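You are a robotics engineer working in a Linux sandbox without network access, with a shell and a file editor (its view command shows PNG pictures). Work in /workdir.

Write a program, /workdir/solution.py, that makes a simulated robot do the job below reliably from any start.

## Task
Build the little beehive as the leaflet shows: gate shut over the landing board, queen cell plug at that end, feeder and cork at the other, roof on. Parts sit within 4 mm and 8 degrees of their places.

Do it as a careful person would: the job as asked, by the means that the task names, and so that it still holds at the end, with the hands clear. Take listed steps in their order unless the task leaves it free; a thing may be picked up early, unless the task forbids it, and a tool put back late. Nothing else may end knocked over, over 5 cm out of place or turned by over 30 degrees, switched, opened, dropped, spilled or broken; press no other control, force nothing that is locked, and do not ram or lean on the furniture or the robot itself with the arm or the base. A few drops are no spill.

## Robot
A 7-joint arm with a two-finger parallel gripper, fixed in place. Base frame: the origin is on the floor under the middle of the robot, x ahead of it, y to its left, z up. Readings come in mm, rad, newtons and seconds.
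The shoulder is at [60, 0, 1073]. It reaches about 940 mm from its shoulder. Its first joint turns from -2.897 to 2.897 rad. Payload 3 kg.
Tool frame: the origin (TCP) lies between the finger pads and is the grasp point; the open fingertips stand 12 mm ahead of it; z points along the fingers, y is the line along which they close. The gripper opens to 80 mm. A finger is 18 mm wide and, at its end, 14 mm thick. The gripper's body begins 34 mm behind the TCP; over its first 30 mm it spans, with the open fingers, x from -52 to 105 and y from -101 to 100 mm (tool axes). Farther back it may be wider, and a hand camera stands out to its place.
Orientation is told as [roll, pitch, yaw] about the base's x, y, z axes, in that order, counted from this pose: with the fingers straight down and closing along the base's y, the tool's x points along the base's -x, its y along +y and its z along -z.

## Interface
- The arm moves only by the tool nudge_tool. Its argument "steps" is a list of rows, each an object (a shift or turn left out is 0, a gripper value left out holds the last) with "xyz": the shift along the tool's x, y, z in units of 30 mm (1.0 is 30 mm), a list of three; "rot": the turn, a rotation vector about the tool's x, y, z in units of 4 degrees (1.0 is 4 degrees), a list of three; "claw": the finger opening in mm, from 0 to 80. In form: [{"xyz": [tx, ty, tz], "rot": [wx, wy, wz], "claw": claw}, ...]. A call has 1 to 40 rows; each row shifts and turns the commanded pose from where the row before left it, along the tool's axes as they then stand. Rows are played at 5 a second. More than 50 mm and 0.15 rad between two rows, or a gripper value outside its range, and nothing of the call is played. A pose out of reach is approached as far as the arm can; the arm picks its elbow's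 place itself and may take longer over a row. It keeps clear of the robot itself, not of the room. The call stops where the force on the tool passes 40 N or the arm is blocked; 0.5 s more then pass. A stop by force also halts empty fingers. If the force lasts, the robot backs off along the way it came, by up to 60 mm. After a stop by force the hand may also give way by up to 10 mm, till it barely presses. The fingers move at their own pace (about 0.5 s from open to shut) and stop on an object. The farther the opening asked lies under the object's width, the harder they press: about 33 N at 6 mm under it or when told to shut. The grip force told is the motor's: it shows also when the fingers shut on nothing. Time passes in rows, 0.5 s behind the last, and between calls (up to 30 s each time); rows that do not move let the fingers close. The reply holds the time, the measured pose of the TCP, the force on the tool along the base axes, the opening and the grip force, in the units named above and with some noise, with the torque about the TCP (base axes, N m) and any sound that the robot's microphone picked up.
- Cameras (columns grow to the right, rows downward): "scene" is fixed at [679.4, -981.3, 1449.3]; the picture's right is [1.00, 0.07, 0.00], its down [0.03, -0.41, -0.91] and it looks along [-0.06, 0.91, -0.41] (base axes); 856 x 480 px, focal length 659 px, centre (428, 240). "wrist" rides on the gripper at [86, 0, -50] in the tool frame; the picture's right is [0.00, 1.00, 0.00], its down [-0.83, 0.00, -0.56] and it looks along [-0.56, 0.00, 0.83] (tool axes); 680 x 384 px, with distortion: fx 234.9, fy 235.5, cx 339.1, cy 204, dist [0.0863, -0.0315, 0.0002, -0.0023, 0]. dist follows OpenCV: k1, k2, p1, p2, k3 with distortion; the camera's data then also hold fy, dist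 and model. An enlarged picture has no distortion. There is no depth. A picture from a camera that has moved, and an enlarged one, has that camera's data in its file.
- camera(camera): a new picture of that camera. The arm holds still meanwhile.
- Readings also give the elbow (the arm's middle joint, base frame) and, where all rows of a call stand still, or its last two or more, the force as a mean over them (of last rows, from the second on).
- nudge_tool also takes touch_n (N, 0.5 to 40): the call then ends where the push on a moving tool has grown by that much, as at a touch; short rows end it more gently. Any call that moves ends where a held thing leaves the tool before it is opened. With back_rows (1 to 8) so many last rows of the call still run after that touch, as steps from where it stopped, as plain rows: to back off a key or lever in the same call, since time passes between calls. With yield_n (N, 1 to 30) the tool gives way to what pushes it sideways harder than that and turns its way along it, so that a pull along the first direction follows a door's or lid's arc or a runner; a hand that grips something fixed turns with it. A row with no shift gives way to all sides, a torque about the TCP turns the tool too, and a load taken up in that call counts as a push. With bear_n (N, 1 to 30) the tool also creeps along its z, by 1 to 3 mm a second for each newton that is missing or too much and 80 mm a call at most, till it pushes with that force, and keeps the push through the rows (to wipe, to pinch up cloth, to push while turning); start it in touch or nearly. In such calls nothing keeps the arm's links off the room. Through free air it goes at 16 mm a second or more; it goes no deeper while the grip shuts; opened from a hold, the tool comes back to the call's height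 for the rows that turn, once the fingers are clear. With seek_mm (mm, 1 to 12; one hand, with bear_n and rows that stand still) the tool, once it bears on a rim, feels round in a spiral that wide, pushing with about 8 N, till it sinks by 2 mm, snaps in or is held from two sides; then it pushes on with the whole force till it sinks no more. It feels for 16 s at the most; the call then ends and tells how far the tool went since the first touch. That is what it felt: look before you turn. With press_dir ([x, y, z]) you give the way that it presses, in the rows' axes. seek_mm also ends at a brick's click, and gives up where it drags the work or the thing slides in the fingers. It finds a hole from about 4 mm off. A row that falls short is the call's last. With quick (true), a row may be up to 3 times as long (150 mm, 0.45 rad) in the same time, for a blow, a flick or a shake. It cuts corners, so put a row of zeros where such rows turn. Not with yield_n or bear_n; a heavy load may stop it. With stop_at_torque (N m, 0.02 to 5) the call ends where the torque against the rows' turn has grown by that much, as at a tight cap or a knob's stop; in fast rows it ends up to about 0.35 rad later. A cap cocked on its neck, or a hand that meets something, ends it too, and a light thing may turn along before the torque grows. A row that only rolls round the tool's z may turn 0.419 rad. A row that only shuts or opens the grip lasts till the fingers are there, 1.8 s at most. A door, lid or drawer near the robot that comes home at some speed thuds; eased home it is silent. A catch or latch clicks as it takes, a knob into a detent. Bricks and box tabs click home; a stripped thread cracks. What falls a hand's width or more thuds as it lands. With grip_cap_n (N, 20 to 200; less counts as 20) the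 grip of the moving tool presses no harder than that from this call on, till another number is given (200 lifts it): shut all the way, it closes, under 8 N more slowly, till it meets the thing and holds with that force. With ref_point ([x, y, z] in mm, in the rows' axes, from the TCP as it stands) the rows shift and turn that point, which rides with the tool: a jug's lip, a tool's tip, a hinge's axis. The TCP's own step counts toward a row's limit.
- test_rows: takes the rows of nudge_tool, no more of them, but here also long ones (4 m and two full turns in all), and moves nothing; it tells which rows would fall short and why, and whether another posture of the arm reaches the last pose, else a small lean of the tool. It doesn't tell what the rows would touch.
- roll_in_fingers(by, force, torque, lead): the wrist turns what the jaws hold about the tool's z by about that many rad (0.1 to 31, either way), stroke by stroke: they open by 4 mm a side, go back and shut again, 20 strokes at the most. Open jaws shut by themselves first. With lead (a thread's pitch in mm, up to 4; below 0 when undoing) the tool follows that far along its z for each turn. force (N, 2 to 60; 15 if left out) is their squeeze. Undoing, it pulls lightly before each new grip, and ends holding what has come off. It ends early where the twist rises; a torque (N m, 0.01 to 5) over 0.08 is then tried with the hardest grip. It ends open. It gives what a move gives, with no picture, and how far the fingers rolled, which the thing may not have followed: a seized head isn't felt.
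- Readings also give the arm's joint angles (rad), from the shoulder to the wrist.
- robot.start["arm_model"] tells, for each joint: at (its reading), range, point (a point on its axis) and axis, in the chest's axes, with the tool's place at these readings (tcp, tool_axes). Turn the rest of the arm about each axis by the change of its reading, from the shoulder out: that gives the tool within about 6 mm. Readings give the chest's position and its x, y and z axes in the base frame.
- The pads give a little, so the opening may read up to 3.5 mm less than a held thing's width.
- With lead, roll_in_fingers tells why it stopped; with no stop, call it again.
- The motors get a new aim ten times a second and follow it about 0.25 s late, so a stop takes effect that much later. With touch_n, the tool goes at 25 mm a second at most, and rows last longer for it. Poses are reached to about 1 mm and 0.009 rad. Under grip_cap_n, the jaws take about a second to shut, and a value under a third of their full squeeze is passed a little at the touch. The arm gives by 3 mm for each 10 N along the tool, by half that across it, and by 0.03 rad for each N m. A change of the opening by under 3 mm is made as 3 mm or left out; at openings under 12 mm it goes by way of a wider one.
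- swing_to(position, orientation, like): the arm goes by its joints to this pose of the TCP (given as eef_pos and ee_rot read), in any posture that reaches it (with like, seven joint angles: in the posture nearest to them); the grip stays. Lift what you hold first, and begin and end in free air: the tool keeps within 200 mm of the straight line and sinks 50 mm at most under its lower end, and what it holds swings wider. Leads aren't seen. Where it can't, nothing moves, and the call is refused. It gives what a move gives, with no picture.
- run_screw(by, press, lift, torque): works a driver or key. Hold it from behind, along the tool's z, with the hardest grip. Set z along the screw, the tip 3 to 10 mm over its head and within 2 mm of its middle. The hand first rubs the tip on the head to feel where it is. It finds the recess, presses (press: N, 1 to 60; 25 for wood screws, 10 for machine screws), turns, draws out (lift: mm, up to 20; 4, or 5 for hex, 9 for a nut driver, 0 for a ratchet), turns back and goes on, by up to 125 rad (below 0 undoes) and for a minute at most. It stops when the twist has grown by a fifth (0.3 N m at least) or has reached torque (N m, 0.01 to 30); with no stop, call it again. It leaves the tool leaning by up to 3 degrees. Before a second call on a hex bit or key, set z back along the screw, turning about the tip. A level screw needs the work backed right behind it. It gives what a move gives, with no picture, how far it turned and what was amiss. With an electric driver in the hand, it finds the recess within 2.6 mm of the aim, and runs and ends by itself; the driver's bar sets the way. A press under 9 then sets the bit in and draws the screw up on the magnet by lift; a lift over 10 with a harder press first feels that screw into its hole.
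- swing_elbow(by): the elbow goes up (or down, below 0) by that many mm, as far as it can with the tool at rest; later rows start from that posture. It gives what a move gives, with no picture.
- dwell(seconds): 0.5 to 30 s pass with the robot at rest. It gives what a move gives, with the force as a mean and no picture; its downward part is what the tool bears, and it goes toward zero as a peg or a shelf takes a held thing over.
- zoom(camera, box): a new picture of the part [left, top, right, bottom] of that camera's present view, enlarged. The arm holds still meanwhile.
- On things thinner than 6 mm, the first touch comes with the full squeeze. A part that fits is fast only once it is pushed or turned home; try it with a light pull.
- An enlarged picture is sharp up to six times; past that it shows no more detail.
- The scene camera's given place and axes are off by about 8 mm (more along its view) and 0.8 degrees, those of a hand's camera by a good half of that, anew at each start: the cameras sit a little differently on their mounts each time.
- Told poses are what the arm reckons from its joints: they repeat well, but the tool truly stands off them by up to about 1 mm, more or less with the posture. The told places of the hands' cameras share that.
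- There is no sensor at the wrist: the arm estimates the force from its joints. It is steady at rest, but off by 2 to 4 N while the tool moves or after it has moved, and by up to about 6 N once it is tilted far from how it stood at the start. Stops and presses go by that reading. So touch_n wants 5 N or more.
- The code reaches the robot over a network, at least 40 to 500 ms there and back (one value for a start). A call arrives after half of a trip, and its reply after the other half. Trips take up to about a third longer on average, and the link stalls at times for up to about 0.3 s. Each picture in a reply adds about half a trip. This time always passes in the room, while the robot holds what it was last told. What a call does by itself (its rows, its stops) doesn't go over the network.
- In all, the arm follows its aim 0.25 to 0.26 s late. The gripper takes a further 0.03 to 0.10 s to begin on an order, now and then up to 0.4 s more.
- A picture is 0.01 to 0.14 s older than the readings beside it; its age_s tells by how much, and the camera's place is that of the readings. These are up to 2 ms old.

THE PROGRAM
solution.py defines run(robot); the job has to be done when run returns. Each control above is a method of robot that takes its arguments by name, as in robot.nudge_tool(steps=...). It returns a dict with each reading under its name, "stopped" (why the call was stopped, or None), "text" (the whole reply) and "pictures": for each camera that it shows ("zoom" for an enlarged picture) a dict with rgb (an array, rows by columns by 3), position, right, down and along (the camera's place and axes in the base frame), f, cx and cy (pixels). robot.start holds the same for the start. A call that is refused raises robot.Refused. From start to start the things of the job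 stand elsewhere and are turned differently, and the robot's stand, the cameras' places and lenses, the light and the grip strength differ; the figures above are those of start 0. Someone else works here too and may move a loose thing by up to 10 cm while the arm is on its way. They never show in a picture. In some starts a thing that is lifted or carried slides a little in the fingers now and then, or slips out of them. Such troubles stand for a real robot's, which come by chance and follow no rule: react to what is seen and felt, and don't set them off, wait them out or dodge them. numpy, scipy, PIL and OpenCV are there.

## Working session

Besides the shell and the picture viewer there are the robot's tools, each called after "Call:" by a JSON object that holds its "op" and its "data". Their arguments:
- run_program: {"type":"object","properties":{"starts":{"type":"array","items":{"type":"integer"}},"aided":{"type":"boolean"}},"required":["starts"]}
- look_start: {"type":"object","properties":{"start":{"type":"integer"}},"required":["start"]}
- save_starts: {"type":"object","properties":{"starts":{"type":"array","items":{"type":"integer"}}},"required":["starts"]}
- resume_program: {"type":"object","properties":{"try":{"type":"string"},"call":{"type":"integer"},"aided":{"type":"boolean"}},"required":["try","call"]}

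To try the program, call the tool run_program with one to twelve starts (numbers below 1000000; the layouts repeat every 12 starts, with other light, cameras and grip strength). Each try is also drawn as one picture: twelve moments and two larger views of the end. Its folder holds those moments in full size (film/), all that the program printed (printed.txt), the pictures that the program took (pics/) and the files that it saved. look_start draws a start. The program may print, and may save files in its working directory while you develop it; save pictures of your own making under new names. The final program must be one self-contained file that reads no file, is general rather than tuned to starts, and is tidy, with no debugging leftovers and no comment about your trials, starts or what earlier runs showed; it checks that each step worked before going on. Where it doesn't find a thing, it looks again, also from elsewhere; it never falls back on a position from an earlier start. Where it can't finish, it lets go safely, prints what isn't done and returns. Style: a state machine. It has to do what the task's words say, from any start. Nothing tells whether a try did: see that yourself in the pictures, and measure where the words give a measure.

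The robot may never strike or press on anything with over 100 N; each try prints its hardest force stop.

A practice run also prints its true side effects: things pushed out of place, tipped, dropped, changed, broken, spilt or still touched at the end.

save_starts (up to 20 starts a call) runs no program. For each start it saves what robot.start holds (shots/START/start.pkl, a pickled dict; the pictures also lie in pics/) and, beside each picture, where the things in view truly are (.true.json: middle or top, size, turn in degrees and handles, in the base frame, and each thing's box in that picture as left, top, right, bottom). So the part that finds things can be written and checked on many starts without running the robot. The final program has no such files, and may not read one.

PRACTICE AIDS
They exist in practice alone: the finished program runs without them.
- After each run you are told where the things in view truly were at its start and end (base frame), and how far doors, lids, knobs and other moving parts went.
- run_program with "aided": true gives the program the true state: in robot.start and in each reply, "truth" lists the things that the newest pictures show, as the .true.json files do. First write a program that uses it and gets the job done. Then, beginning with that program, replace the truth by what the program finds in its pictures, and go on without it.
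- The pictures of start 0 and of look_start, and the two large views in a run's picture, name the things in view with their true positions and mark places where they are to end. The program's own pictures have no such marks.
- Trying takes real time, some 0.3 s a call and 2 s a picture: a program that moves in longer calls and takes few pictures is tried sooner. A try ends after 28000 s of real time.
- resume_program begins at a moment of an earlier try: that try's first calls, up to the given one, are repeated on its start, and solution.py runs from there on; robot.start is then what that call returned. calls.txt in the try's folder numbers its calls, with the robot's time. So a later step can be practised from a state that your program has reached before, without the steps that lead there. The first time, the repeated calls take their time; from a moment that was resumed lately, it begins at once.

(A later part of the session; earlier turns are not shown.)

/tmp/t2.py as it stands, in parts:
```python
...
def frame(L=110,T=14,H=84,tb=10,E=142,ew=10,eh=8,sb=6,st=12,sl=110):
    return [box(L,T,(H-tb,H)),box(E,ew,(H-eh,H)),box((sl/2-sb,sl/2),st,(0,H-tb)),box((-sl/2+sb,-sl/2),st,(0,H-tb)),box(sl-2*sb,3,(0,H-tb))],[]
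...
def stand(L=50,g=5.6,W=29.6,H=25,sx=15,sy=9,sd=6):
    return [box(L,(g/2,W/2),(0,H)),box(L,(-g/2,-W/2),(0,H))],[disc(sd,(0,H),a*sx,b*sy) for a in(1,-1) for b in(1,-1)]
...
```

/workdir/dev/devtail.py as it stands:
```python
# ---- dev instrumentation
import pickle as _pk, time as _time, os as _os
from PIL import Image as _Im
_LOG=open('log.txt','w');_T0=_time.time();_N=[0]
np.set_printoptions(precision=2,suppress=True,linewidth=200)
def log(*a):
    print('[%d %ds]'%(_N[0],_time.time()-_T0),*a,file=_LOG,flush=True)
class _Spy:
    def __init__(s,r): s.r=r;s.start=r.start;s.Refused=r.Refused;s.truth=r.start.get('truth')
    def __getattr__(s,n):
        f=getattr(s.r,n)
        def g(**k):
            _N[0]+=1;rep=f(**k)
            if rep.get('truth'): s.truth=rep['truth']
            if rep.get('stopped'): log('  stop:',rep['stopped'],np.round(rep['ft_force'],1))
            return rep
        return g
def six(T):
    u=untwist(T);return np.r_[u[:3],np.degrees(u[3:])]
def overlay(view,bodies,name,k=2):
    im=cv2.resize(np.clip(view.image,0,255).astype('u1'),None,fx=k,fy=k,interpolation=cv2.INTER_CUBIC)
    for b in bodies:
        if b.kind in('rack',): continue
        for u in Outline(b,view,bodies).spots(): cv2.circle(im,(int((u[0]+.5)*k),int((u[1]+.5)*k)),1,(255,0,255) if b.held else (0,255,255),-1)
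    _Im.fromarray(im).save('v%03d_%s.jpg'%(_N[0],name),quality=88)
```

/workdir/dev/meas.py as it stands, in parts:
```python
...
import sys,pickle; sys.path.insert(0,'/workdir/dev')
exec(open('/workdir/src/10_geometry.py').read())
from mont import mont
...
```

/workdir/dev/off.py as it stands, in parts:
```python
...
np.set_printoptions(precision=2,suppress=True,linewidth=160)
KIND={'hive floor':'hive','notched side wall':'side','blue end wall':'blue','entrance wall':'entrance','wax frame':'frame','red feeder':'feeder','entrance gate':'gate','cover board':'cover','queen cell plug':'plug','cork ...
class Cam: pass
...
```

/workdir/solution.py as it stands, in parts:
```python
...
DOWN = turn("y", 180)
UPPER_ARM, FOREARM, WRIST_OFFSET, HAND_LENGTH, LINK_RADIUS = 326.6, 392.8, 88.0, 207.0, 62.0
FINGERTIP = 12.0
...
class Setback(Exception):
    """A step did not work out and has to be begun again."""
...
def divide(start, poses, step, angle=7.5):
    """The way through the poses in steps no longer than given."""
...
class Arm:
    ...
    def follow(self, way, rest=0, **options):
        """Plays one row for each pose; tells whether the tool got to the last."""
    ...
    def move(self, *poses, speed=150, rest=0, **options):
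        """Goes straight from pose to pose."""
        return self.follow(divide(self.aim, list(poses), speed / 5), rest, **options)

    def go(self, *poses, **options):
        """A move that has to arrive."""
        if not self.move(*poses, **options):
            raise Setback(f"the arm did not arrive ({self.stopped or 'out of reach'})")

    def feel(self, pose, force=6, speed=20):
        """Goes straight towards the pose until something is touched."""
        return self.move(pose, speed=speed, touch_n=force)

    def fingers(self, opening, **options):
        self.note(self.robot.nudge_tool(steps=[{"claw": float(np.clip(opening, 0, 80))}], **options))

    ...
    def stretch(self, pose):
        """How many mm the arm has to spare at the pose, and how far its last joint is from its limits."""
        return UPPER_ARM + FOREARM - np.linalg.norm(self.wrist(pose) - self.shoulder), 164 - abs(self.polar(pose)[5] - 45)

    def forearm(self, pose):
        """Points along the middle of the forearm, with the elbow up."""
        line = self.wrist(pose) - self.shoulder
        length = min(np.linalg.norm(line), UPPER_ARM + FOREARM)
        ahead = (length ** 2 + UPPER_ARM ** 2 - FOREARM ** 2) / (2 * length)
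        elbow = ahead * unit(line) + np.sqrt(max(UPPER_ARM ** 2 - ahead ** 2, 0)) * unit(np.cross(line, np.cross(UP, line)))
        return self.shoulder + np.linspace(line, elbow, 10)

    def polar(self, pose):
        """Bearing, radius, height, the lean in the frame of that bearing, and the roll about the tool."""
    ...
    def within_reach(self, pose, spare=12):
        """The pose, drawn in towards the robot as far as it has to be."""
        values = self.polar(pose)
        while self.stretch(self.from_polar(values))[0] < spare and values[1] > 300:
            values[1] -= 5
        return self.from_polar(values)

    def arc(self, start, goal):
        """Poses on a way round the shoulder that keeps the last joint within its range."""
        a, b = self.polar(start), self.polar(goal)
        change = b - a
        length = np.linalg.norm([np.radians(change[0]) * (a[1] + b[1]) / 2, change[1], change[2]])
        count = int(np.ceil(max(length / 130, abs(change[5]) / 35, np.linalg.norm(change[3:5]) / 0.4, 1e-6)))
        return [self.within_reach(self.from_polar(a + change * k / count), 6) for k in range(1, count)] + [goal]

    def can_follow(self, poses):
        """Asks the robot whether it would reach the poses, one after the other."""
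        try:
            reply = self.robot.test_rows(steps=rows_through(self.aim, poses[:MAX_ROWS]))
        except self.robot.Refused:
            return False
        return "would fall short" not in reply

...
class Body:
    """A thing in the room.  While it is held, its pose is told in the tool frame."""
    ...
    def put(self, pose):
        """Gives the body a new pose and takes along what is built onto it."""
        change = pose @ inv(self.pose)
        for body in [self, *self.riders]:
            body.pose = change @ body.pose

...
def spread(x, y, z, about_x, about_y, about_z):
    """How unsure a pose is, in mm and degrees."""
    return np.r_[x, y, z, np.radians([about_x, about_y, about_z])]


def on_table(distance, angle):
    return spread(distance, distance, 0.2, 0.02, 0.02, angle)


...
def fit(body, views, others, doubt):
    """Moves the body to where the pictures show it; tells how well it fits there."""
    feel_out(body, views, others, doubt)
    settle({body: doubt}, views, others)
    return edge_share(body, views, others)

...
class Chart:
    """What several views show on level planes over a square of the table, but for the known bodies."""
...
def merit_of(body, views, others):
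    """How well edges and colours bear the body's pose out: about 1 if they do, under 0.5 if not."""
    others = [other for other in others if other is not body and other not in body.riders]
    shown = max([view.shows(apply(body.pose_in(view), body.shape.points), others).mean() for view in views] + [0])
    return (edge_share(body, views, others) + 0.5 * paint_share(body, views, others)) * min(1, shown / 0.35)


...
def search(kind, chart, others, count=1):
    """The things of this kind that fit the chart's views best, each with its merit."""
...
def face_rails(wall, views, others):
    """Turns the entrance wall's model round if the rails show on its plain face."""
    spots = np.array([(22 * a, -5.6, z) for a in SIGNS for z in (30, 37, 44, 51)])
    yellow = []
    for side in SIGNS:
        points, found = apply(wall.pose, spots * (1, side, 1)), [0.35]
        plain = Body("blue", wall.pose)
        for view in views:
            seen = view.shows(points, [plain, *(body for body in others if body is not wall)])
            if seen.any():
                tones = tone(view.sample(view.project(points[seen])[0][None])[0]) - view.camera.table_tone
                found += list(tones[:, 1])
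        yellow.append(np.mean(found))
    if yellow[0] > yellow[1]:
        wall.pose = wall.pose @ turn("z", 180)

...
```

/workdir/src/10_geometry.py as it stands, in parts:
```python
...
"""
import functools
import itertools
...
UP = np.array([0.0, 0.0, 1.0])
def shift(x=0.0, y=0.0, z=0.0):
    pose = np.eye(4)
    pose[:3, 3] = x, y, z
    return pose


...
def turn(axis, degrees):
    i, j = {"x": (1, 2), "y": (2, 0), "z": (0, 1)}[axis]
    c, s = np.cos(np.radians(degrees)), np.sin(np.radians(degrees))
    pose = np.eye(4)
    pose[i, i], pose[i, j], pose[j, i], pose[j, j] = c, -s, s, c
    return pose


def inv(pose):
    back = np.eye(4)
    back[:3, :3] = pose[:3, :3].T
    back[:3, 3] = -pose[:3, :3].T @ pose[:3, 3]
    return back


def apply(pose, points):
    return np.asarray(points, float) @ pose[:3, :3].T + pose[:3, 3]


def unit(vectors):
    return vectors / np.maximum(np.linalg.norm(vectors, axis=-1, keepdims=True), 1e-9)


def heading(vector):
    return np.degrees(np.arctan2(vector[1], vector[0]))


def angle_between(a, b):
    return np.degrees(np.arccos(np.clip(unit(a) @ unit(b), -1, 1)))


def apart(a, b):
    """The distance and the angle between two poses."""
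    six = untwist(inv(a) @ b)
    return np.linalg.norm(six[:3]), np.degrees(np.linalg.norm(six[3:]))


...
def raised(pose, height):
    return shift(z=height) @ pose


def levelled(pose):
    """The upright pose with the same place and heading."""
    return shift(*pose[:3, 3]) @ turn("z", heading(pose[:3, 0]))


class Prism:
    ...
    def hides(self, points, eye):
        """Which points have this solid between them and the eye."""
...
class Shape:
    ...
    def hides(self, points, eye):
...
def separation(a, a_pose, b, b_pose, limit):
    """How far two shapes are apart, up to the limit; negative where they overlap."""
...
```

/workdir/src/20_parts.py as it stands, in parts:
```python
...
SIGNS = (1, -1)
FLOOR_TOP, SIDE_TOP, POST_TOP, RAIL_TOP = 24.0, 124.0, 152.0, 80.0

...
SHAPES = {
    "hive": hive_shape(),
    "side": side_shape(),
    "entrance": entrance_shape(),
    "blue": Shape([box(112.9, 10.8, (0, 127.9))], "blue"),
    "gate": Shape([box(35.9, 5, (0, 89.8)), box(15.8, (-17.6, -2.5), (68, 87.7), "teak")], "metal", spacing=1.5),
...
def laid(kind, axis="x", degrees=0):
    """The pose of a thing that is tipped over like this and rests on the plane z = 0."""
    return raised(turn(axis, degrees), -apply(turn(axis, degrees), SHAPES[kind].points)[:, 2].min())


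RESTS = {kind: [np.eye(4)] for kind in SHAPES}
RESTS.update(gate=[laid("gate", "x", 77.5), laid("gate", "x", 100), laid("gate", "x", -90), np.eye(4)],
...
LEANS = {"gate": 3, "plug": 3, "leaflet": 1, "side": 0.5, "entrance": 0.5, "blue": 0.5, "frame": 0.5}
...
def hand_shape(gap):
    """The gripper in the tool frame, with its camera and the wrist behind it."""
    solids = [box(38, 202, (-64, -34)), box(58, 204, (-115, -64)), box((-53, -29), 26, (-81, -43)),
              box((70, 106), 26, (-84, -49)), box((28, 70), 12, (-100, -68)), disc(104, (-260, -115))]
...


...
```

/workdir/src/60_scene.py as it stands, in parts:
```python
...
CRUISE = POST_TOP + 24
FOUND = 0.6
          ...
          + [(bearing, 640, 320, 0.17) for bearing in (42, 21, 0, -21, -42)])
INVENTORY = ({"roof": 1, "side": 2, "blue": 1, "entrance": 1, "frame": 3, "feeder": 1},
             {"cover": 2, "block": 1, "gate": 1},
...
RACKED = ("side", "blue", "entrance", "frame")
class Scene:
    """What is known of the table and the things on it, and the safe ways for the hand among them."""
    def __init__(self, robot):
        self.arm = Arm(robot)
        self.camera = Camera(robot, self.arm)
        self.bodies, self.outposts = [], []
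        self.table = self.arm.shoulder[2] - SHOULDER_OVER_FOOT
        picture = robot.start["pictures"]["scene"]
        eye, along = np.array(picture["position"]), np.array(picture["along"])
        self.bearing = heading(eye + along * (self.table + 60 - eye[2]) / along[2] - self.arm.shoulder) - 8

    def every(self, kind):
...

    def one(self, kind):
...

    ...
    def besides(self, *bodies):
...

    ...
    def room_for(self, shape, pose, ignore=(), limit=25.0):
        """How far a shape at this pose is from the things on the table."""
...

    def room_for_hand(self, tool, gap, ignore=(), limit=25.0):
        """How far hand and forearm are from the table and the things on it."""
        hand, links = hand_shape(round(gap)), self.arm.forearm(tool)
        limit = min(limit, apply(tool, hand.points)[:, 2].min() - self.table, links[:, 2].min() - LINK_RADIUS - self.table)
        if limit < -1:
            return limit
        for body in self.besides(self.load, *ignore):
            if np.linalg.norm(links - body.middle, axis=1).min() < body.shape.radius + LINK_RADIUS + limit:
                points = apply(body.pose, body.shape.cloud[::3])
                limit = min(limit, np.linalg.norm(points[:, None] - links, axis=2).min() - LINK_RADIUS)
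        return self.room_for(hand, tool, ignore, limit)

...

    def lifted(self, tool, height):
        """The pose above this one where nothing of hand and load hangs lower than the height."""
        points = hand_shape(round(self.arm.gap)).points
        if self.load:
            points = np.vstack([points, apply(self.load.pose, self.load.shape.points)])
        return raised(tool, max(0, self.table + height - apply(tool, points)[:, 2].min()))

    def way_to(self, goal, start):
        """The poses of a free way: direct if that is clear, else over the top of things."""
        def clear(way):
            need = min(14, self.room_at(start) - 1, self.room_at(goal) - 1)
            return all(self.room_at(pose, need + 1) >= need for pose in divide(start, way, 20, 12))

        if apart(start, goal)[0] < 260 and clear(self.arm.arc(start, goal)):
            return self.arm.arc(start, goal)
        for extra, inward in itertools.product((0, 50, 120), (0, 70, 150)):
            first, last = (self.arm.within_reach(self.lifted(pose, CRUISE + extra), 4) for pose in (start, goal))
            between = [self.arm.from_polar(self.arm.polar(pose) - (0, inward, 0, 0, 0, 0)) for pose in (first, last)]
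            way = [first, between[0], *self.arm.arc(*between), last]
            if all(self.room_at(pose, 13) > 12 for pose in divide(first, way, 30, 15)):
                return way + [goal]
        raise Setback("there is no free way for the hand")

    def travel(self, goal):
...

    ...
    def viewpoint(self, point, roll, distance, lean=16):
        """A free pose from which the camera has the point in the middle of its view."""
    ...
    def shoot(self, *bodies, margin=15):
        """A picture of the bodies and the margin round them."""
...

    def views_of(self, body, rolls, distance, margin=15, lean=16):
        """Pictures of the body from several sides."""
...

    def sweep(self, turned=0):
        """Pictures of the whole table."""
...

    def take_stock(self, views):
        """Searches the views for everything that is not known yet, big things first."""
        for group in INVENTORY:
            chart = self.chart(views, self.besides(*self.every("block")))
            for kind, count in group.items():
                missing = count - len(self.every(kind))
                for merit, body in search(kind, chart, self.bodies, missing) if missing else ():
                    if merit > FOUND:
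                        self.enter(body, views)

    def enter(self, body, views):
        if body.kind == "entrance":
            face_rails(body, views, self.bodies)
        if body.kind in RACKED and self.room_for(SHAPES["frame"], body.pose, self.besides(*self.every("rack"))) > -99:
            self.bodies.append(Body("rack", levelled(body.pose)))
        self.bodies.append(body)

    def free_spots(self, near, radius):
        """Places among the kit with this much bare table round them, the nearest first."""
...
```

```bash
cd /workdir/runs/013_start35 && cat log.txt
```

```text
[4 55s]   stop: stopped in row 6: the force on the tool changed by as much as was asked; the commanded pose now lies on the row's line, as far along as the tool got [-0.9 -0.8  1.5]
[5 56s] press 5 25 [ 0.7 -0.9  5. ] 0.0
[6 58s]   drag [2.  0.4 6.5] 2.0133660270681357 [-22.   -8.3   0. ]
[8 59s]   roof moved [-3. -2.  0.] 0.0
[12 62s]   stop: stopped in row 4: the force on the tool changed by as much as was asked; the commanded pose now lies on the row's line, as far along as the tool got [-1.1 -0.5  1.2]
[13 63s] press 10 25 [-2.8 -1.8  9. ] -0.10000000000002274
[14 64s]   drag [ 3.   3.1 10.5] 3.8943686147433416 [-20.3  -7.9   0.1]
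[16 66s]   roof moved [-6. -2.  0.] 0.0
[20 68s]   stop: stopped in row 6: the force on the tool changed by as much as was asked; the commanded pose now lies on the row's line, as far along as the tool got [-2.1 -0.8  2.1]
[21 69s] press 16 25 [-6.8 -2.5 17.2] 0.0
[22 71s]   drag [ 5.1  1.  14. ] 5.127620685055485 [-20.3  -7.   -0.2]
[24 72s]   roof moved [-12.  -5.   0.] -1.0
[28 75s]   stop: stopped in row 6: the force on the tool changed by as much as was asked; the commanded pose now lies on the row's line, as far along as the tool got [-1.7 -0.4  2.4]
[29 77s] press 24 20 [-4.5 -1.1 21.9] 0.0
[30 78s]   drag [ 0.1  1.2 25.5] 0.512839136141158 [-19.3  -6.6   0.1]
[32 80s]   roof moved [-14.  -5.   0.] 0.0
[36 83s]   stop: stopped in row 6: the force on the tool changed by as much as was asked; the commanded pose now lies on the row's line, as far along as the tool got [-1.  -0.8  1.5]
[37 85s] press 10 10 [-2.6 -2.4 10.4] 0.0
[38 86s]   drag [ 2.8  0.9 10.9] 2.9379724790812927 [-20.2  -8.2  -0.1]
[40 88s]   roof moved [-13.  -5.   0.] 0.0
[44 91s]   stop: stopped in row 7: the force on the tool changed by as much as was asked; the commanded pose now lies on the row's line, as far along as the tool got [-1.5  0.6  1.2]
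[45 93s] press 16 5 [-4.5 -1.1 13.9] 0.0
[46 94s]   drag [ 4.6  1.7 15.1] 4.90405966828227 [-19.5  -7.8   0.1]
[48 95s]   roof moved [-12.  -5.   0.] 0.0
```

```bash
cd /workdir
python3 - <<'E'
p=open('/workdir/src/20_parts.py').read()
a=p.index('RESTS = {');b=p.index('LEANS =')
p=p[:a]+'''# How things stand on the table, and how else they may be met.
STANCES = {kind: np.eye(4) for kind in SHAPES}
STANCES.update(gate=laid("gate", "x", 77.5), plug=laid("plug", "x", 90), cork=laid("cork", "x", 180),
               leaflet=laid("leaflet", "x", -30))
RESTS = {kind: [stance] for kind, stance in STANCES.items()}
RESTS["gate"] += [laid("gate", "x", 100), laid("gate", "x", -90), np.eye(4)]
RESTS["cork"] = [shift(z=BLOCK_TOP)]
'''+p[b:]
p=p.replace("FLOOR_TOP, SIDE_TOP, POST_TOP, RAIL_TOP = 24.0, 124.0, 152.0, 80.0","FLOOR_TOP, SIDE_TOP, POST_TOP, BLOCK_TOP = 24.0, 124.0, 152.0, 30.0")
open('/workdir/src/20_parts.py','w').write(p)
s=open('/workdir/src/60_scene.py').read()
s=s.replace('''        if body.kind in RACKED and self.room_for(SHAPES["frame"], body.pose, self.besides(*self.every("rack"))) > -99:
            self.bodies.append(Body("rack", levelled(body.pose)))
''','')
s=s.replace('''        self.outposts = [''','''        self.bodies += [Body("rack", levelled(body.pose)) for body in self.bodies if body.kind in RACKED]
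        self.outposts = [''')
s=s.replace('''        def clear(way):
            need = min(14, self.room_at(start) - 1, self.room_at(goal) - 1)
            return all(self.room_at(pose, need + 1) >= need for pose in divide(start, way, 20, 12))

        if apart(start, goal)[0] < 260 and clear(self.arm.arc(start, goal)):
            return self.arm.arc(start, goal)
''','''        direct = self.arm.arc(start, goal)
        if all(self.room_at(pose, 13) > 12 for pose in divide(start, direct, 25, 12)):
            return direct
''')
open('/workdir/src/60_scene.py','w').write(s)
E
cat > src/70_plan.py <<'E'

# ---------------------------------------------------------------- grips and places


@dataclasses.dataclass(eq=False)
class Hold:
    """A way to grip a part: the tool's pose in the part's frame, before and after the fingers shut."""
    pose: np.ndarray
    width: float
    opening: float
    cost: float = 0.0
    approach: np.ndarray = None

    def __post_init__(self):
        if self.approach is None:
            self.approach = self.pose


def pinches(point, width, opening, yaws=(0, 180), tilt=0, cost=0.0):
    """Grips from above that close along y, or along x for a yaw of 90; the hand leans by the tilt."""
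    lean = turn("z", yaws[0]) @ turn("y", tilt) @ turn("z", -yaws[0])
    return [Hold(shift(*point) @ lean @ turn("z", yaw) @ DOWN, width, opening, cost) for yaw in yaws]


def top_holds(top, depth, width, opening, tilts=(0, -15, 15, -30, 30), offsets=(0,)):
    """Grips on the top edge of an upright part, whose lowest corner is the depth below it."""
    holds = []
    for tilt, offset in itertools.product(tilts, offsets):
        drop = FINGERTIP * np.cos(np.radians(tilt)) + 9 * abs(np.sin(np.radians(tilt)))
        holds += pinches((offset, 0, top - depth + drop), width, opening, tilt=tilt, cost=abs(tilt) / 8 + abs(offset) / 12)
    return holds


def tipping_holds():
    """Grips for a feeder beyond upright reach: the far finger tips it into the leaning hand."""
    holds = []
    for hold, side, (tip, lean) in itertools.product(top_holds(83.8, 22, 20, 80, (0, -15, 15), (0, -30, 30)), SIGNS,
                                                     ((8, 10), (13, 18), (14, 23), (14, 28))):
        tipped = shift(y=9.7 * side) @ turn("x", -tip * side) @ shift(y=-9.7 * side) @ shift(*hold.pose[:3, 3])
        approach = tipped @ turn("x", (tip - lean) * side) @ shift(*-hold.pose[:3, 3]) @ hold.pose
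        holds.append(Hold(hold.pose, 20, 80, hold.cost + 4 + lean / 4, approach))
    return holds


ACROSS, ALL_ROUND = (90, 270), tuple(range(0, 360, 30))
HOLDS = {
    "side": top_holds(99.8, 14, 11, 30),
    "entrance": top_holds(127.9, 28, 11, 30),
    "blue": top_holds(127.9, 28, 11, 30),
    "gate": (pinches((0, -13.2, 88), 16, 34, ACROSS) + pinches((0, -13.2, 89), 16, 34, ACROSS, 9, 2)
             + [hold for tilt in (32, 39, 46, 53, 60) for hold in pinches((0, 2, 68), 36, 54, ACROSS, tilt)]
             + [hold for tilt in (-45, -55) for hold in pinches((0, -19.5, 79), 16, 34, ACROSS, tilt, 3)]),
    "frame": top_holds(83.8, 12, 14, 30),
    "feeder": top_holds(83.8, 13, 20, 40, offsets=(0, -25, 25)) + tipping_holds(),
    "cover": top_holds(15.8, 10.8, 57, 75, (0, -15, 15)),
    "plug": (pinches((0, 0, 14.5), 20, 34, ALL_ROUND)
             + [hold for tilt in (45, 50) for hold in pinches((0, 6.6, 9), 20, 34, ACROSS, tilt)]
             + [Hold(turn("x", -90) @ hold.pose, 20, 34, 3) for hold in pinches((0, -8, 4.5), 20, 34, ACROSS)]),
    "cork": pinches((0, 0, 14.5), 21, 35, ALL_ROUND),
    "roof": top_holds(52, 20.5, 16, 40, (0, -12, 12)),
}
SYMMETRY = {"entrance": (0,), "gate": (0,), "plug": ALL_ROUND, "cork": ALL_ROUND}


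@dataclasses.dataclass(eq=False)
class Berth:
    """Where a part is let go: a pose on its anchor, or in the room if there is none.

    The part is lined up by sight at each of the stops, which are heights over that pose, to within the
    tolerance.  It then goes down until it rests, or is let go there in the air if it is to drop.
    """
    anchor: Body
    place: np.ndarray
    stops: tuple
    tolerance: float = 0.3
    drop: bool = False
    opening: float = 10.0
    room: float = 1.5
    force: float = 6.0

    @property
    def pose(self):
        return self.anchor.pose @ self.place if self.anchor else self.place

    def turns(self, yaws):
        return [dataclasses.replace(self, place=self.place @ turn("z", yaw)) for yaw in yaws]


def standoff(tool, distance=70):
    """A pose on the hand's way down to the tool pose."""
    return shift(*distance * unit(UP - tool[:3, 2])) @ tool


class Planner:
    """Chooses grips that suit both where a part is and where it is to go."""

    def __init__(self, scene):
        self.scene, self.arm = scene, scene.arm

    def strain(self, tool):
        """How awkward the pose is for the arm; infinite if it is out of reach."""
        spare, roll = self.arm.stretch(tool)
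        if spare < 4 or roll < 4 or tool[2, 2] > -0.4:
            return np.inf
        return 12 / spare + 15 / roll + (angle_between(tool[:3, 2], -UP) / 45) ** 2

    def pick_cost(self, part, pose, hold):
        tool = pose @ hold.approach
        cost = self.strain(tool) + hold.cost
        if cost == np.inf or self.strain(standoff(tool)) == np.inf:
            return np.inf
        hand = hand_shape(round(hold.opening))
        if apply(tool, hand.points)[:, 2].min() < self.scene.table + 0.8:
            return np.inf
        room = 25
        for distance in (0, 15, 40, 70):
            room = self.scene.room_for_hand(standoff(tool, distance) + shift(z=8) - np.eye(4), 80, self.scene.bodies, room) if False else room
            room = self.scene.room_for(hand, standoff(tool, distance), [part], room)
            if room < 1.5 or separation(hand, standoff(tool, distance), part.shape, pose, 2) < 1:
                return np.inf
        return cost + 8 / room if self.scene.room_for_forearm(tool, [part]) > 5 else np.inf

    def place_cost(self, part, berth, hold):
        tool = berth.pose @ hold.pose
        cost = self.strain(tool) + self.strain(raised(tool, berth.stops[0]))
        if cost == np.inf:
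            return np.inf
        hand = hand_shape(round(hold.width + berth.opening))
        if apply(tool, hand.points)[:, 2].min() < self.scene.table + 0.8:
            return np.inf
        room = self.scene.room_for(hand, tool, [part])
        if room < berth.room or self.scene.room_for_forearm(tool, [part]) < 5:
            return np.inf
        return cost + 8 / max(room, 1) + self.blindness(berth, tool)

    def blindness(self, berth, tool):
        """A price for lining up where the camera can hardly see the anchor."""
        if berth.anchor is None:
            return 0.0
        eye = (raised(tool, berth.stops[-1]) @ self.scene.camera.seat)[:3, 3]
        mouth = berth.pose[:3, 3] + berth.stops[-1] * UP
        hidden = berth.anchor.shape.hides(apply(inv(berth.anchor.pose), [mouth]), apply(inv(berth.anchor.pose), eye))
        return 6.0 * hidden[0]

    def playable(self, pick, place):
        """Whether the robot itself agrees that it can make the moves."""
        way = [self.arm.aim]
        for tool in (pick, place):
            high = self.arm.within_reach(raised(tool, 120), 6)
            way += self.arm.arc(way[-1], high) + [tool, high]
        return self.arm.can_follow(way[1:])

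    def stages(self, part):
        """Free places on the table where the part can be set down to be gripped anew."""
        stance = shift(*-apply(STANCES[part.kind], part.shape.middle)[:2]) @ STANCES[part.kind]
        near = (self.arm.aim @ part.pose if part.held else part.pose)[:3, 3]
        for spot in self.scene.free_spots(near, 26)[:14]:
            for yaw in range(0, 360, 30):
                pose = shift(*spot) @ turn("z", yaw) @ stance
                if self.arm.polar(pose)[1] < 760 and self.scene.room_for(part.shape, pose, [part], 16) > 15:
                    yield Berth(None, pose, (25,), tolerance=1.5, opening=14, room=4, force=5)

    def direct(self, part, picks, berths):
        """The ways from the picks straight to the berths, the best first."""
        ways = [(cost + self.place_cost(part, berth, hold), hold, berth) for hold, cost in picks for berth in berths]
        return sorted((way for way in ways if way[0] < np.inf), key=lambda way: way[0])

    def staged(self, part, picks, berths):
        """The ways from the picks to stages from where the berths can be served, the best first."""
        onward = {}
        for cost, hold, _ in self.direct(part, [(hold, 0) for hold in HOLDS[part.kind] if hold.approach is hold.pose], berths):
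            onward.setdefault(hold, cost)
        ways = []
        for stage in self.stages(part):
            rest = min([cost + self.pick_cost(part, stage.pose, hold) for hold, cost in onward.items()] + [np.inf])
            if rest < np.inf:
                ways += [(cost + rest, hold, stage) for cost, hold, _ in self.direct(part, picks[:6], [stage])[:1]]
            if len(ways) >= 12:
                break
        return sorted(ways, key=lambda way: way[0])

    def route(self, part, berths, may_stage=True):
        """The grip and the berth or stage for the part's next move, or None."""
        picks = [(hold, self.pick_cost(part, part.pose, hold)) for hold in HOLDS[part.kind]]
        picks = sorted((pick for pick in picks if pick[1] < np.inf), key=lambda pick: pick[1])
        upright = [pick for pick in picks if pick[0].approach is pick[0].pose]
        for choose, among in ((self.direct, upright), (self.staged, picks))[:1 + may_stage]:
            for _, hold, berth in choose(part, among, berths)[:6] if among else ():
                if self.playable(part.pose @ hold.approach, berth.pose @ hold.pose):
                    return hold, berth
        return None

    def reroute(self, part, width, berths):
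        """The berth or stage that suits the grip that the held part now has, or None."""
        picks = [(Hold(inv(part.pose), width, width), 0)]
        ways = self.direct(part, picks, berths) or self.staged(part, picks, berths)
        return ways[0][2] if ways else None
E
python3 - <<'E'
s=open('/workdir/src/70_plan.py').read()
s=s.replace('''            room = self.scene.room_for_hand(standoff(tool, distance) + shift(z=8) - np.eye(4), 80, self.scene.bodies, room) if False else room
''','')
open('/workdir/src/70_plan.py','w').write(s)
s=open('/workdir/src/60_scene.py').read()
a=s.index('    def room_for_hand(');b=s.index('    def lifted(')
s=s[:a]+'''    def room_for_forearm(self, tool, ignore=(), limit=25.0):
        """How far the forearm is from the table and the things on it."""
        links = self.arm.forearm(tool)
        limit = min(limit, links[:, 2].min() - LINK_RADIUS - self.table)
        for body in self.besides(self.load, *ignore):
            if np.linalg.norm(links - body.middle, axis=1).min() < body.shape.radius + LINK_RADIUS + limit:
                points = apply(body.pose, body.shape.cloud[::3])
                limit = min(limit, np.linalg.norm(points[:, None] - links, axis=2).min() - LINK_RADIUS)
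        return limit

    def carried(self, tool):
        """The shapes that move with the tool, each with its pose."""
        load = [(self.load.shape, tool @ self.load.pose)] if self.load else []
        return [(hand_shape(round(self.arm.gap)), tool)] + load

    def lowest(self, tool):
        return min(apply(pose, shape.points)[:, 2].min() for shape, pose in self.carried(tool)) - self.table

    def room_at(self, tool, limit=25.0):
        """The room round the arm with the hand as it is now, and round its load."""
        limit = self.room_for_forearm(tool, limit=min(limit, self.lowest(tool)))
        for shape, pose in self.carried(tool):
            limit = self.room_for(shape, pose, limit=limit)
        return limit

'''+s[b:]
a=s.index('        points = hand_shape(round(self.arm.gap)).points');b=s.index('    def way_to')
s=s[:a]+'''        return raised(tool, max(0, height - self.lowest(tool)))

'''+s[b:]
s=s.replace('''    def take_stock(''','''    def refind(self, body, margin=130):
        """Looks for a body round where it was last seen, and then on the whole table."""
        self.bodies = self.besides(body)
        try:
            for wide in (False, True):
                self.arm.fingers(80)
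                known = self.besides(*self.every("block"), *self.every("rack"), *self.every("stand"))
                if wide:
                    chart = self.chart(self.sweep(8), known)
                else:
                    chart = Chart(self.views_of(body, (-55, 0, 55), 300, margin), known, body.middle, margin + 110, self.table)
                for merit, found in search(body.kind, chart, self.bodies):
                    if merit > FOUND:
                        body.put(found.pose)
                        if body.kind == "entrance":
                            face_rails(body, chart.views, self.bodies)
                        return
        finally:
            self.bodies.append(body)
        raise Setback(f"the {body.kind} is not in sight")

    def take_stock(''')
open('/workdir/src/60_scene.py','w').write(s)
g=open('/workdir/src/10_geometry.py').read()
g=g.replace("import functools","import dataclasses\nimport functools")
open('/workdir/src/10_geometry.py','w').write(g)
E
cat > src/80_build.py <<'E'

# ---------------------------------------------------------------- the leaflet's steps


@dataclasses.dataclass
class Step:
    """A part and its place: on the hive, between its side walls, or on an earlier step's part."""
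    name: str
    kind: str
    on: str
    place: np.ndarray
    berth: dict
    aside: tuple = (0, 0)


WALL = dict(stops=(148, 132))
HUNG = dict(stops=(110, 15), opening=3.6, room=-1.0, force=5)
PEG = dict(stops=(50, 14), tolerance=0.25, force=8)
STEPS = [
    Step("first side wall", "side", "hive", shift(66, 0, FLOOR_TOP) @ turn("z", 90), WALL),
    Step("second side wall", "side", "hive", shift(-66, 0, FLOOR_TOP) @ turn("z", 90), WALL),
    Step("entrance wall", "entrance", "hive", shift(0, -74, FLOOR_TOP), WALL),
    Step("blue wall", "blue", "hive", shift(0, 74, FLOOR_TOP), WALL),
    Step("gate", "gate", "entrance wall", shift(y=-8.65), dict(stops=(125, 51), drop=True), (0, 9)),
    Step("first frame", "frame", "walls", shift(0, -45, 38), dict(stops=(100, 8), tolerance=0.6, opening=5, force=5), (11, 10)),
    Step("second frame", "frame", "walls", shift(0, -15, 38), HUNG),
    Step("third frame", "frame", "walls", shift(0, 15, 38), HUNG),
    Step("feeder", "feeder", "walls", shift(0, 45, 38), dict(stops=(95, 8), tolerance=0.5, opening=5, drop=True), (-10, 16)),
    Step("first cover", "cover", "walls", shift(0, -29.9, 116), dict(stops=(55, 8), opening=5, drop=True), (15, 4.5)),
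    Step("second cover", "cover", "walls", shift(0, 29.3, 116), dict(stops=(45, 6), opening=5, drop=True), (-8.5, 16.5)),
    Step("queen cell plug", "plug", "first cover", shift(z=16), PEG),
    Step("cork", "cork", "second cover", shift(z=16), PEG),
    Step("roof", "roof", "hive", shift(z=128), dict(stops=(50,), tolerance=1.0)),
]

IN_HAND = spread(2.5, 0.35, 2.5, 0.35, 2.5, 0.35)
SLID_IN_HAND = spread(8, 0.5, 8, 0.5, 10, 0.5)
SEARCH_PATTERN = [(0, 0), (0, 0), (0.7, 0), (-0.7, 0), (0, 0.7), (0, -0.7), (0, 0), (1.2, 1.2), (-1.2, -1.2), (1.2, -1.2), (-1.2, 1.2)]
MOST_SETBACKS = 8


def misplacement(body, pose, goal):
    """How far the body's middle is from where the goal has it, and by how many degrees it is turned."""
    offset = apply(inv(goal) @ pose, body.shape.middle) - body.shape.middle
    if SYMMETRY.get(body.kind) is ALL_ROUND:
        return offset, angle_between(pose[:3, 2], goal[:3, 2])
    return offset, min(apart(pose, goal @ turn("z", yaw))[1] for yaw in SYMMETRY.get(body.kind, (0, 180)))


class Builder:
    """The state machine.  Each state is a method that returns the next one."""

    def __init__(self, robot):
        self.scene = Scene(robot)
        self.arm, self.planner = self.scene.arm, Planner(self.scene)
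        self.built = {}
        self.step = self.part = self.hold = self.berth = None
        self.setbacks = self.moves = 0

    def run(self, state=None):
        state = state or self.survey
        while state:
            try:
                log("STATE", state.__name__, self.step and self.step.name)
                state = state()
            except (Setback, self.arm.robot.Refused) as trouble:
                log("SETBACK", trouble)
                self.setbacks += 1
                self.trouble = str(trouble)
                state = None if state == self.give_up else self.recover if self.setbacks <= MOST_SETBACKS else self.give_up

    # -- where things belong

    @property
    def hive(self):
        return self.scene.one("hive")

    def seat(self, step):
        """The body that the step's part goes onto, and the part's pose in that body's frame."""
        if step.on == "walls":
            first, second = (apply(inv(self.hive.pose) @ self.built[name].pose, 95 * UP)
                             for name in ("first side wall", "second side wall"))
            return self.hive, shift(*(first + second)[:2] / 2) @ turn("z", heading(first - second)) @ step.place
        return self.built.get(step.on, self.hive), step.place

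    def berths(self):
        """Where the part is to be let go next: a gate that does not stand yet goes into its stand."""
        step, part = self.step, self.part
        anchor, place = self.seat(step)
        upright = (part.pose[2, 2] > 0.9) if not part.held else (abs(part.pose[2, 2]) > 0.93)
        if part.kind == "gate" and not upright:
            return Berth(self.scene.one("stand"), np.eye(4), (42, 25)).turns((0, 180))
        if part.kind == "plug" and not upright:
            return Berth(anchor, raised(place, 8), (45, 25), 0.35, drop=True).turns(ALL_ROUND)
        return Berth(anchor, place @ shift(0, *step.aside), **step.berth).turns(SYMMETRY.get(part.kind, (0, 180)))

    # -- states

    def survey(self):
        self.scene.survey()
        return self.choose

    def choose(self):
        """Takes the leaflet's next step and the nearest loose part for it."""
        checkpoint(self)
        self.step = next((step for step in STEPS if step.name not in self.built), None)
        self.part, self.setbacks, self.moves = None, 0, 0
        return self.locate if self.step else self.finish

    def locate(self):
        """Makes sure that a part for the step is known; one that may lie in many ways gets a close look."""
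        scene, kind = self.scene, self.step.kind
        if self.part is None:
            loose = [body for body in scene.every(kind) if body not in self.built.values()]
            if not loose:
                self.arm.fingers(80)
                scene.take_stock(scene.sweep(-8 if self.setbacks % 2 else 8))
                raise Setback(f"the {self.step.name} was not in sight")
            self.part = min(loose, key=lambda body: np.linalg.norm(body.middle - self.arm.shoulder))
        if kind in ("gate", "plug"):
            self.arm.fingers(80)
            views = scene.views_of(self.part, (-45, 45), 200, 35)
            self.sight(self.part, views, spread(3, 3, 2, 3, 3, 3))
            for body in scene.besides(*self.built.values(), self.part, self.hive):
                if body.kind == "cover" and False:
                    pass
            if kind == "gate" and self.part.pose[2, 2] < 0.9 and not scene.one("stand"):
                self.find_stand(views)
        return self.plan

    def find_stand(self, views):
        chart = Chart(views, self.scene.bodies, self.part.middle, 130, self.scene.table)
        self.scene.bodies += [body for merit, body in search("stand", chart, self.scene.bodies) if merit > 0.45]
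        if not self.scene.one("stand"):
            raise Setback("the gate's stand is not in sight")

    def plan(self):
        self.moves += 1
        if self.moves > 12:
            raise Setback(f"the {self.step.name} does not get to its place")
        route = self.planner.route(self.part, self.berths(), self.part.kind != "roof")
        if route:
            self.hold, self.berth = route
            log("  route hold", six(self.hold.approach), "tool polar", self.arm.polar(self.part.pose @ self.hold.approach),
                "berth", self.berth.anchor and self.berth.anchor.kind, self.arm.polar(self.berth.pose @ self.hold.pose))
            return self.grasp
        if self.part.kind in ("roof", "cover"):
            return self.drag
        raise Setback(f"there is no grip on the {self.step.name}")

    def sight(self, body, views, doubt):
        """Fits a resting body to new pictures."""
        before = body.pose
        fit(body, views, self.scene.bodies, doubt)
        merit = merit_of(body, views, self.scene.bodies)
        log("  sight", body.kind, round(merit, 2), six(inv(before) @ body.pose))
        overlay(views[-1], self.scene.bodies, "sight_" + body.kind)
        if merit < FOUND:
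            body.put(before)
            raise Setback(f"the {body.kind} is not where it was")

    def grasp(self):
        """Looks at the part once more from just above it, grips it and lifts it."""
        scene, arm, part, hold = self.scene, self.arm, self.part, self.hold
        arm.fingers(hold.opening)
        scene.travel(standoff(part.pose @ hold.approach))
        for _ in range(3):
            before = part.pose
            self.sight(part, [scene.shoot(part)], spread(3, 3, 0.4, *[min(LEANS.get(part.kind, 0.1), 0.7)] * 2, 3))
            if max(apart(before, part.pose)) < 3:
                break
            if self.planner.pick_cost(part, part.pose, hold) == np.inf:
                return self.plan
            arm.go(standoff(part.pose @ hold.approach), rest=1)
        tool = part.pose @ hold.approach
        arm.go(standoff(tool, 28))
        if not arm.feel(tool, 8, 25):
            arm.move(standoff(tool))
            raise Setback(f"the fingers met something at the {self.step.name}")
        arm.fingers(0)
        log("  gap", arm.gap)
        if not -4.5 < arm.gap - hold.width < 2:
            arm.fingers(hold.opening)
            arm.move(standoff(tool))
            raise Setback(f"the fingers missed the {self.step.name}")
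        self.hive.riders = [body for body in self.hive.riders if body is not part]
        part.pose, part.held = inv(hold.pose), True
        arm.go(raised(tool, 35), speed=60)
        return self.carry

    def still_held(self):
        if self.arm.gap < self.hold.width - 6:
            self.part.pose, self.part.held = self.arm.pose @ self.part.pose, False
            raise Setback(f"the {self.step.name} slipped out of the fingers")

    def tool_for(self, height, offset=(0, 0)):
        return shift(*offset, height) @ self.berth.pose @ inv(self.part.pose)

    def carry(self):
        self.still_held()
        self.scene.travel(self.tool_for(self.berth.stops[0]))
        return self.insert

    def line_up(self, height, offset):
        """Brings the held part over its berth, by pictures that show both."""
        scene, part, berth = self.scene, self.part, self.berth
        for _ in range(6):
            self.arm.go(self.tool_for(height, offset), speed=90, rest=1)
            self.still_held()
            if part.kind == "roof":
                return
            mouth = Body(part.kind, raised(berth.pose, berth.stops[-1] - 10))
            view = scene.shoot(part, mouth, margin=30)
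            before = part.pose
            fit(part, [view], scene.bodies, IN_HAND)
            merit = merit_of(part, [view], scene.bodies)
            if merit < FOUND:
                part.pose = before
                fit(part, [view], scene.bodies, SLID_IN_HAND)
                log("  slid?", round(merit, 2), round(merit_of(part, [view], scene.bodies), 2))
            moved, seen = np.zeros(6), 0
            if berth.anchor:
                start = berth.anchor.pose
                seen = fit(berth.anchor, [view], scene.bodies, on_table(1.5, 0.7))
                moved = six(inv(start) @ berth.anchor.pose)
            error = inv(self.tool_for(height, offset) @ part.pose) @ view.tool @ part.pose
            points = part.shape.points[part.shape.points[:, 2] < part.shape.low[2] + 5] if berth.anchor else part.shape.points
            miss = abs(apply(error, points) - points)[:, :2].max()
            log("  line", height, "miss %.2f" % miss, six(error), "merit %.2f" % merit, "grip", six(part.pose @ self.hold.pose), "anchor %.2f" % seen, moved[[0, 1, 5]])
            overlay(view, scene.bodies, "line_" + part.kind)
            if miss < (berth.tolerance if height == berth.stops[-1] else 2):
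                return

    def insert(self):
        """Lines the part up and feels its way down; where it catches, tries again a little to the side."""
        arm, berth = self.arm, self.berth
        for height in berth.stops[:-1]:
            self.line_up(height, (0, 0))
        for offset in SEARCH_PATTERN:
            self.line_up(berth.stops[-1], offset)
            start = arm.aim
            end = raised(start, self.tool_for(0 if berth.drop else -3)[2, 3] - start[2, 3])
            for force in (berth.force, berth.force + 5):
                arm.feel(end, force, 25)
                self.still_held()
                height = arm.pose[2, 3] - self.tool_for(0)[2, 3]
                log("  down", offset, "height %.1f" % height, arm.force)
                if height < 2.5:
                    return self.release
                if height > berth.stops[-1] - 8:
                    break
            arm.go(start, speed=60)
        raise Setback(f"the {self.step.name} does not go in")

    def release(self):
        arm, part, berth = self.arm, self.part, self.berth
        arm.fingers(self.hold.width + berth.opening)
        part.pose, part.held = berth.pose, False
        arm.go(raised(arm.aim, 25), speed=50)
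        arm.go(self.arm.within_reach(raised(arm.aim, 45), 4), rest=1)
        if berth.anchor is None or berth.anchor.kind in ("stand", "block"):
            return self.locate
        return self.check

    def measure(self):
        """Looks at the part on the hive from two sides; tells how far it is from its place."""
        scene, part, hive = self.scene, self.part, self.hive
        self.arm.fingers(80)
        roll = self.arm.polar(self.arm.aim)[5]
        rolls = (np.clip(roll, -80, 170), np.clip(roll, -80, 170) + (75 if roll < 45 else -75))
        views = []
        for roll in rolls:
            scene.travel(scene.viewpoint(part.middle, roll, 220, 8))
            views.append(scene.shoot(part, hive if part.shape.radius > 40 else part, margin=10 if part.shape.radius > 40 else 60))
        anchor, place = self.seat(self.step)
        guesses = [part.pose, anchor.pose @ place, anchor.pose @ place @ shift(0, self.step.aside[0], min(self.step.aside[1], 10))]
        if part.kind == "cover":
            guesses.append(anchor.pose @ place @ shift(0, self.step.aside[0] + 28, 8) @ turn("x", -16) @ shift(0, -28, -8))
        part.pose = guesses[1]
        before = hive.pose
        seen = fit(hive, views, scene.bodies, on_table(2, 1))
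        results = []
        for guess in guesses:
            part.pose = hive.pose @ inv(before) @ guess
            fit(part, views, scene.bodies, spread(1.5, 1.5, 2, 2, 2, 1.5))
            results.append((merit_of(part, views, scene.bodies), part.pose))
        merit, part.pose = max(results, key=lambda result: result[0])
        anchor, place = self.seat(self.step)
        offset, angle = misplacement(part, part.pose, anchor.pose @ place)
        log("  measure hive %.2f" % seen, six(inv(before) @ hive.pose)[[0, 1, 5]], np.round([m for m, _ in results], 2), offset, round(angle, 1))
        for k, view in enumerate(views):
            overlay(view, scene.bodies, "check%d_%s" % (k, part.kind))
        if merit < 0.5:
            raise Setback(f"the {self.step.name} is not at its place")
        return offset, angle

    def check(self):
        """Accepts the step, or chooses how to set the part right."""
        offset, angle = self.measure()
        if np.linalg.norm(offset) < 2.6 and angle < 4:
            self.built[self.step.name] = self.part
            self.hive.riders.append(self.part)
            return self.choose
        self.moves += 1
        if self.moves > 12:
            raise Setback(f"the {self.step.name} does not get to its place")
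        if self.step.on == "walls" and np.linalg.norm(offset) < 30:
            return self.shove
        if np.linalg.norm(offset[:2]) < 2 and offset[2] < 14 and angle < 5:
            return self.press
        return self.locate

    def shove(self):
        """Pushes a part along the side walls, with the sides of the open fingers, until it is home."""
        scene, arm, part = self.scene, self.arm, self.part
        anchor, place = self.seat(self.step)
        goal = anchor.pose @ place
        points = apply(inv(goal) @ part.pose, part.shape.cloud)
        way = -np.sign(apply(inv(goal) @ part.pose, part.shape.middle)[1])
        tips = (135.5 if self.step.name == "second cover" else 126) - place[2, 3]
        points = points[(points[:, 2] > tips) & (abs(points[:, 0]) < 45)]
        if not len(points):
            return self.locate
        start = (points[:, 1] * way).min() - 13
        end = (apply(np.eye(4), part.shape.points)[:, 1] * way).min() - 9 + 0.7
        tools = [[goal @ shift(0, y * way, tips + FINGERTIP) @ turn("z", yaw) @ DOWN for y in (start, end, end - 4)] for yaw in ACROSS]
        start, end, back = min(tools, key=lambda poses: self.planner.strain(poses[0]))
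        arm.fingers(44)
        scene.travel(raised(start, 50))
        scene.shoot(part)
        arm.go(raised(start, 22))
        if arm.feel(start, 6, 25):
            arm.feel(end, 10, 12)
            log("  shoved", arm.force, six(inv(end) @ arm.pose))
            arm.move(back, speed=30)
        arm.go(raised(arm.aim, 60))
        return self.check

    def press(self):
        """Presses a part home with the shut fingers."""
        scene, arm, part = self.scene, self.arm, self.part
        point = apply(part.pose, [0, -11 if part.kind == "gate" else 0, part.shape.high[2]])
        yaws = ACROSS if part.kind == "gate" else ALL_ROUND
        tools = [shift(*point + FINGERTIP * UP) @ turn("z", heading(self.hive.pose[:3, 0]) + yaw) @ DOWN for yaw in yaws]
        tool = min(tools, key=lambda pose: self.planner.strain(pose) - scene.room_for(hand_shape(0), raised(pose, -8), [part]) / 5)
        arm.fingers(0)
        scene.travel(raised(tool, 45))
        arm.go(raised(tool, 6))
        arm.feel(raised(tool, -22), 20, 15)
        log("  pressed", arm.force, six(inv(tool) @ arm.pose))
        arm.go(raised(tool, 60))
        return self.check

    def drag(self):
        """Draws a flat part that lies beyond the reach of a grip nearer, with the fingertips on its top."""
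        scene, arm, part = self.scene, self.arm, self.part
        inward = unit((arm.shoulder - part.middle) * (1, 1, 0))
        top = part.shape.solids[0].top if part.kind == "roof" else part.shape.high[2]
        strokes = []
        for swerve in (0, -20, 20, -40, 40, -60, 60):
            way = turn("z", swerve)[:3, :3] @ inward
            length = 0
            while length < 80 and scene.room_for(part.shape, shift(*way * (length + 10)) @ part.pose, [part]) > 12:
                length += 10
            strokes.append((length * (way @ inward), length, way))
        _, length, way = max(strokes, key=lambda stroke: stroke[0])
        if length < 20:
            raise Setback(f"the {self.step.name} is out of reach")
        edge = (part.shape.high[:2] / abs(part.pose[:3, :2].T @ way + 1e-9)).min()
        for lean, inset in itertools.product(range(0, 60, 5), (55, 40, 25)):
            point = part.pose[:3, 3] + way * max(edge - inset, 0) + (top + 15) * UP
            tool = shift(*point) @ turn("z", heading(-inward)) @ turn("y", -lean) @ DOWN
            if arm.stretch(tool)[0] > 6 and (inset == 55 or lean >= 25):
                break
        length = min(length, inset * 1.6)
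        arm.fingers(0)
        scene.travel(raised(tool, 60))
        self.sight(part, [scene.shoot(part)], on_table(3, 3))
        arm.go(raised(tool, 8))
        arm.feel(raised(tool, -8), 5, 15)
        down = (inv(arm.aim)[:3, :3] @ -UP).tolist()
        arm.follow([arm.aim] * 5 + divide(arm.aim, [shift(*way * length) @ arm.aim], 6), bear_n=15, press_dir=down)
        arm.aim = arm.pose
        arm.go(raised(arm.aim, 70))
        part.pose = shift(*way * length * 0.7) @ part.pose
        arm.fingers(80)
        self.sight(part, scene.views_of(part, (0,), 260, 40), on_table(10, 5))
        return self.plan

    def recover(self):
        """Gets the hand clear and finds the part anew."""
        scene, arm, part = self.scene, self.arm, self.part
        if scene.load:
            self.still_held()
            arm.move(scene.lifted(arm.aim, CRUISE), speed=60)
            self.berth = self.planner.reroute(part, self.hold.width, self.berths())
            if not self.berth:
                raise Setback(f"there is no place to set the {self.step.name} down")
            return self.carry
        arm.move(arm.within_reach(scene.lifted(arm.aim, CRUISE), 4), speed=100)
        if not self.step:
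            return self.survey
        if part:
            scene.refind(part)
            log("  refound", part.middle, part.pose[:3, 2])
        return self.locate

    def finish(self):
        self.arm.move(self.arm.within_reach(self.scene.lifted(self.arm.aim, CRUISE + 80)))
        print("The hive is built.")

    def give_up(self):
        print("Not done:", ", ".join(step.name for step in STEPS if step.name not in self.built), "-", self.trouble)


def run(robot):
    Builder(robot).run()
E
cat >> dev/devtail.py <<'E'
def checkpoint(b):
    sc=b.scene;c=sc.camera;ix=sc.bodies.index
    _pk.dump(dict(bodies=[(x.kind,x.pose,[ix(r) for r in x.riders]) for x in sc.bodies],built={k:ix(v) for k,v in b.built.items()},table=sc.table,bearing=sc.bearing,outposts=sc.outposts,
        error=c.error,seat=c.seat,tone=c.table_tone,lens={k:(v if k!='rgb' else np.zeros(v.shape,'u1')) for k,v in c.lens.items()},shoulder=b.arm.shoulder),open('ck%d.pkl'%(_N[0]+_BASE[0]),'wb'))
    log('CHECKPOINT',_N[0]+_BASE[0],len(b.built),'table %.1f'%sc.table)
_BASE=[0]
def restore(robot,path):
    d=_pk.load(open(path,'rb'));_BASE[0]=int(path.split('ck')[-1][:-4])
    rep=robot.dwell(seconds=.5);st=dict(robot.start);st.update(rep)
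    st['pictures']=dict(wrist=d['lens'],scene=dict(position=[0,0,2000.],along=[.1,0,-1.]));st['arm_model']=dict(point=[d['shoulder']-st['chest position']]);robot.start=st
    b=Builder(robot);sc=b.scene;c=sc.camera
    sc.bodies=[Body(k,p) for k,p,_ in d['bodies']]
    for x,(_,_,r) in zip(sc.bodies,d['bodies']): x.riders=[sc.bodies[i] for i in r]
    b.built={k:sc.bodies[i] for k,i in d['built'].items()};sc.table=d['table'];sc.bearing=d['bearing'];sc.outposts=d['outposts']
    c.error,c.seat,c.table_tone=d['error'],d['seat'],d['tone'];c.seats=[0]*20
    return b
def run(robot):
    robot=_Spy(robot)
    global MOST_SETBACKS
    MOST_SETBACKS=DEV.get('setbacks',MOST_SETBACKS)
    if DEV.get('steps'): del STEPS[DEV['steps']:]
    if DEV.get('ck'): b=restore(robot,DEV['ck']);b.run(b.choose)
    else: Builder(robot).run()
E
cat > mk <<'E'
#!/bin/sh
# ./mk "dict(steps=4,setbacks=1,ck='/workdir/runs/x/ck33.pkl')"
cd /workdir; (cat src/*.py dev/devtail.py; echo "DEV=${1:-dict()}") > solution.py; python3 -m py_compile solution.py && wc -l solution.py
E
./mk "dict(steps=5,setbacks=1)"
```

```text
1862 solution.py
```

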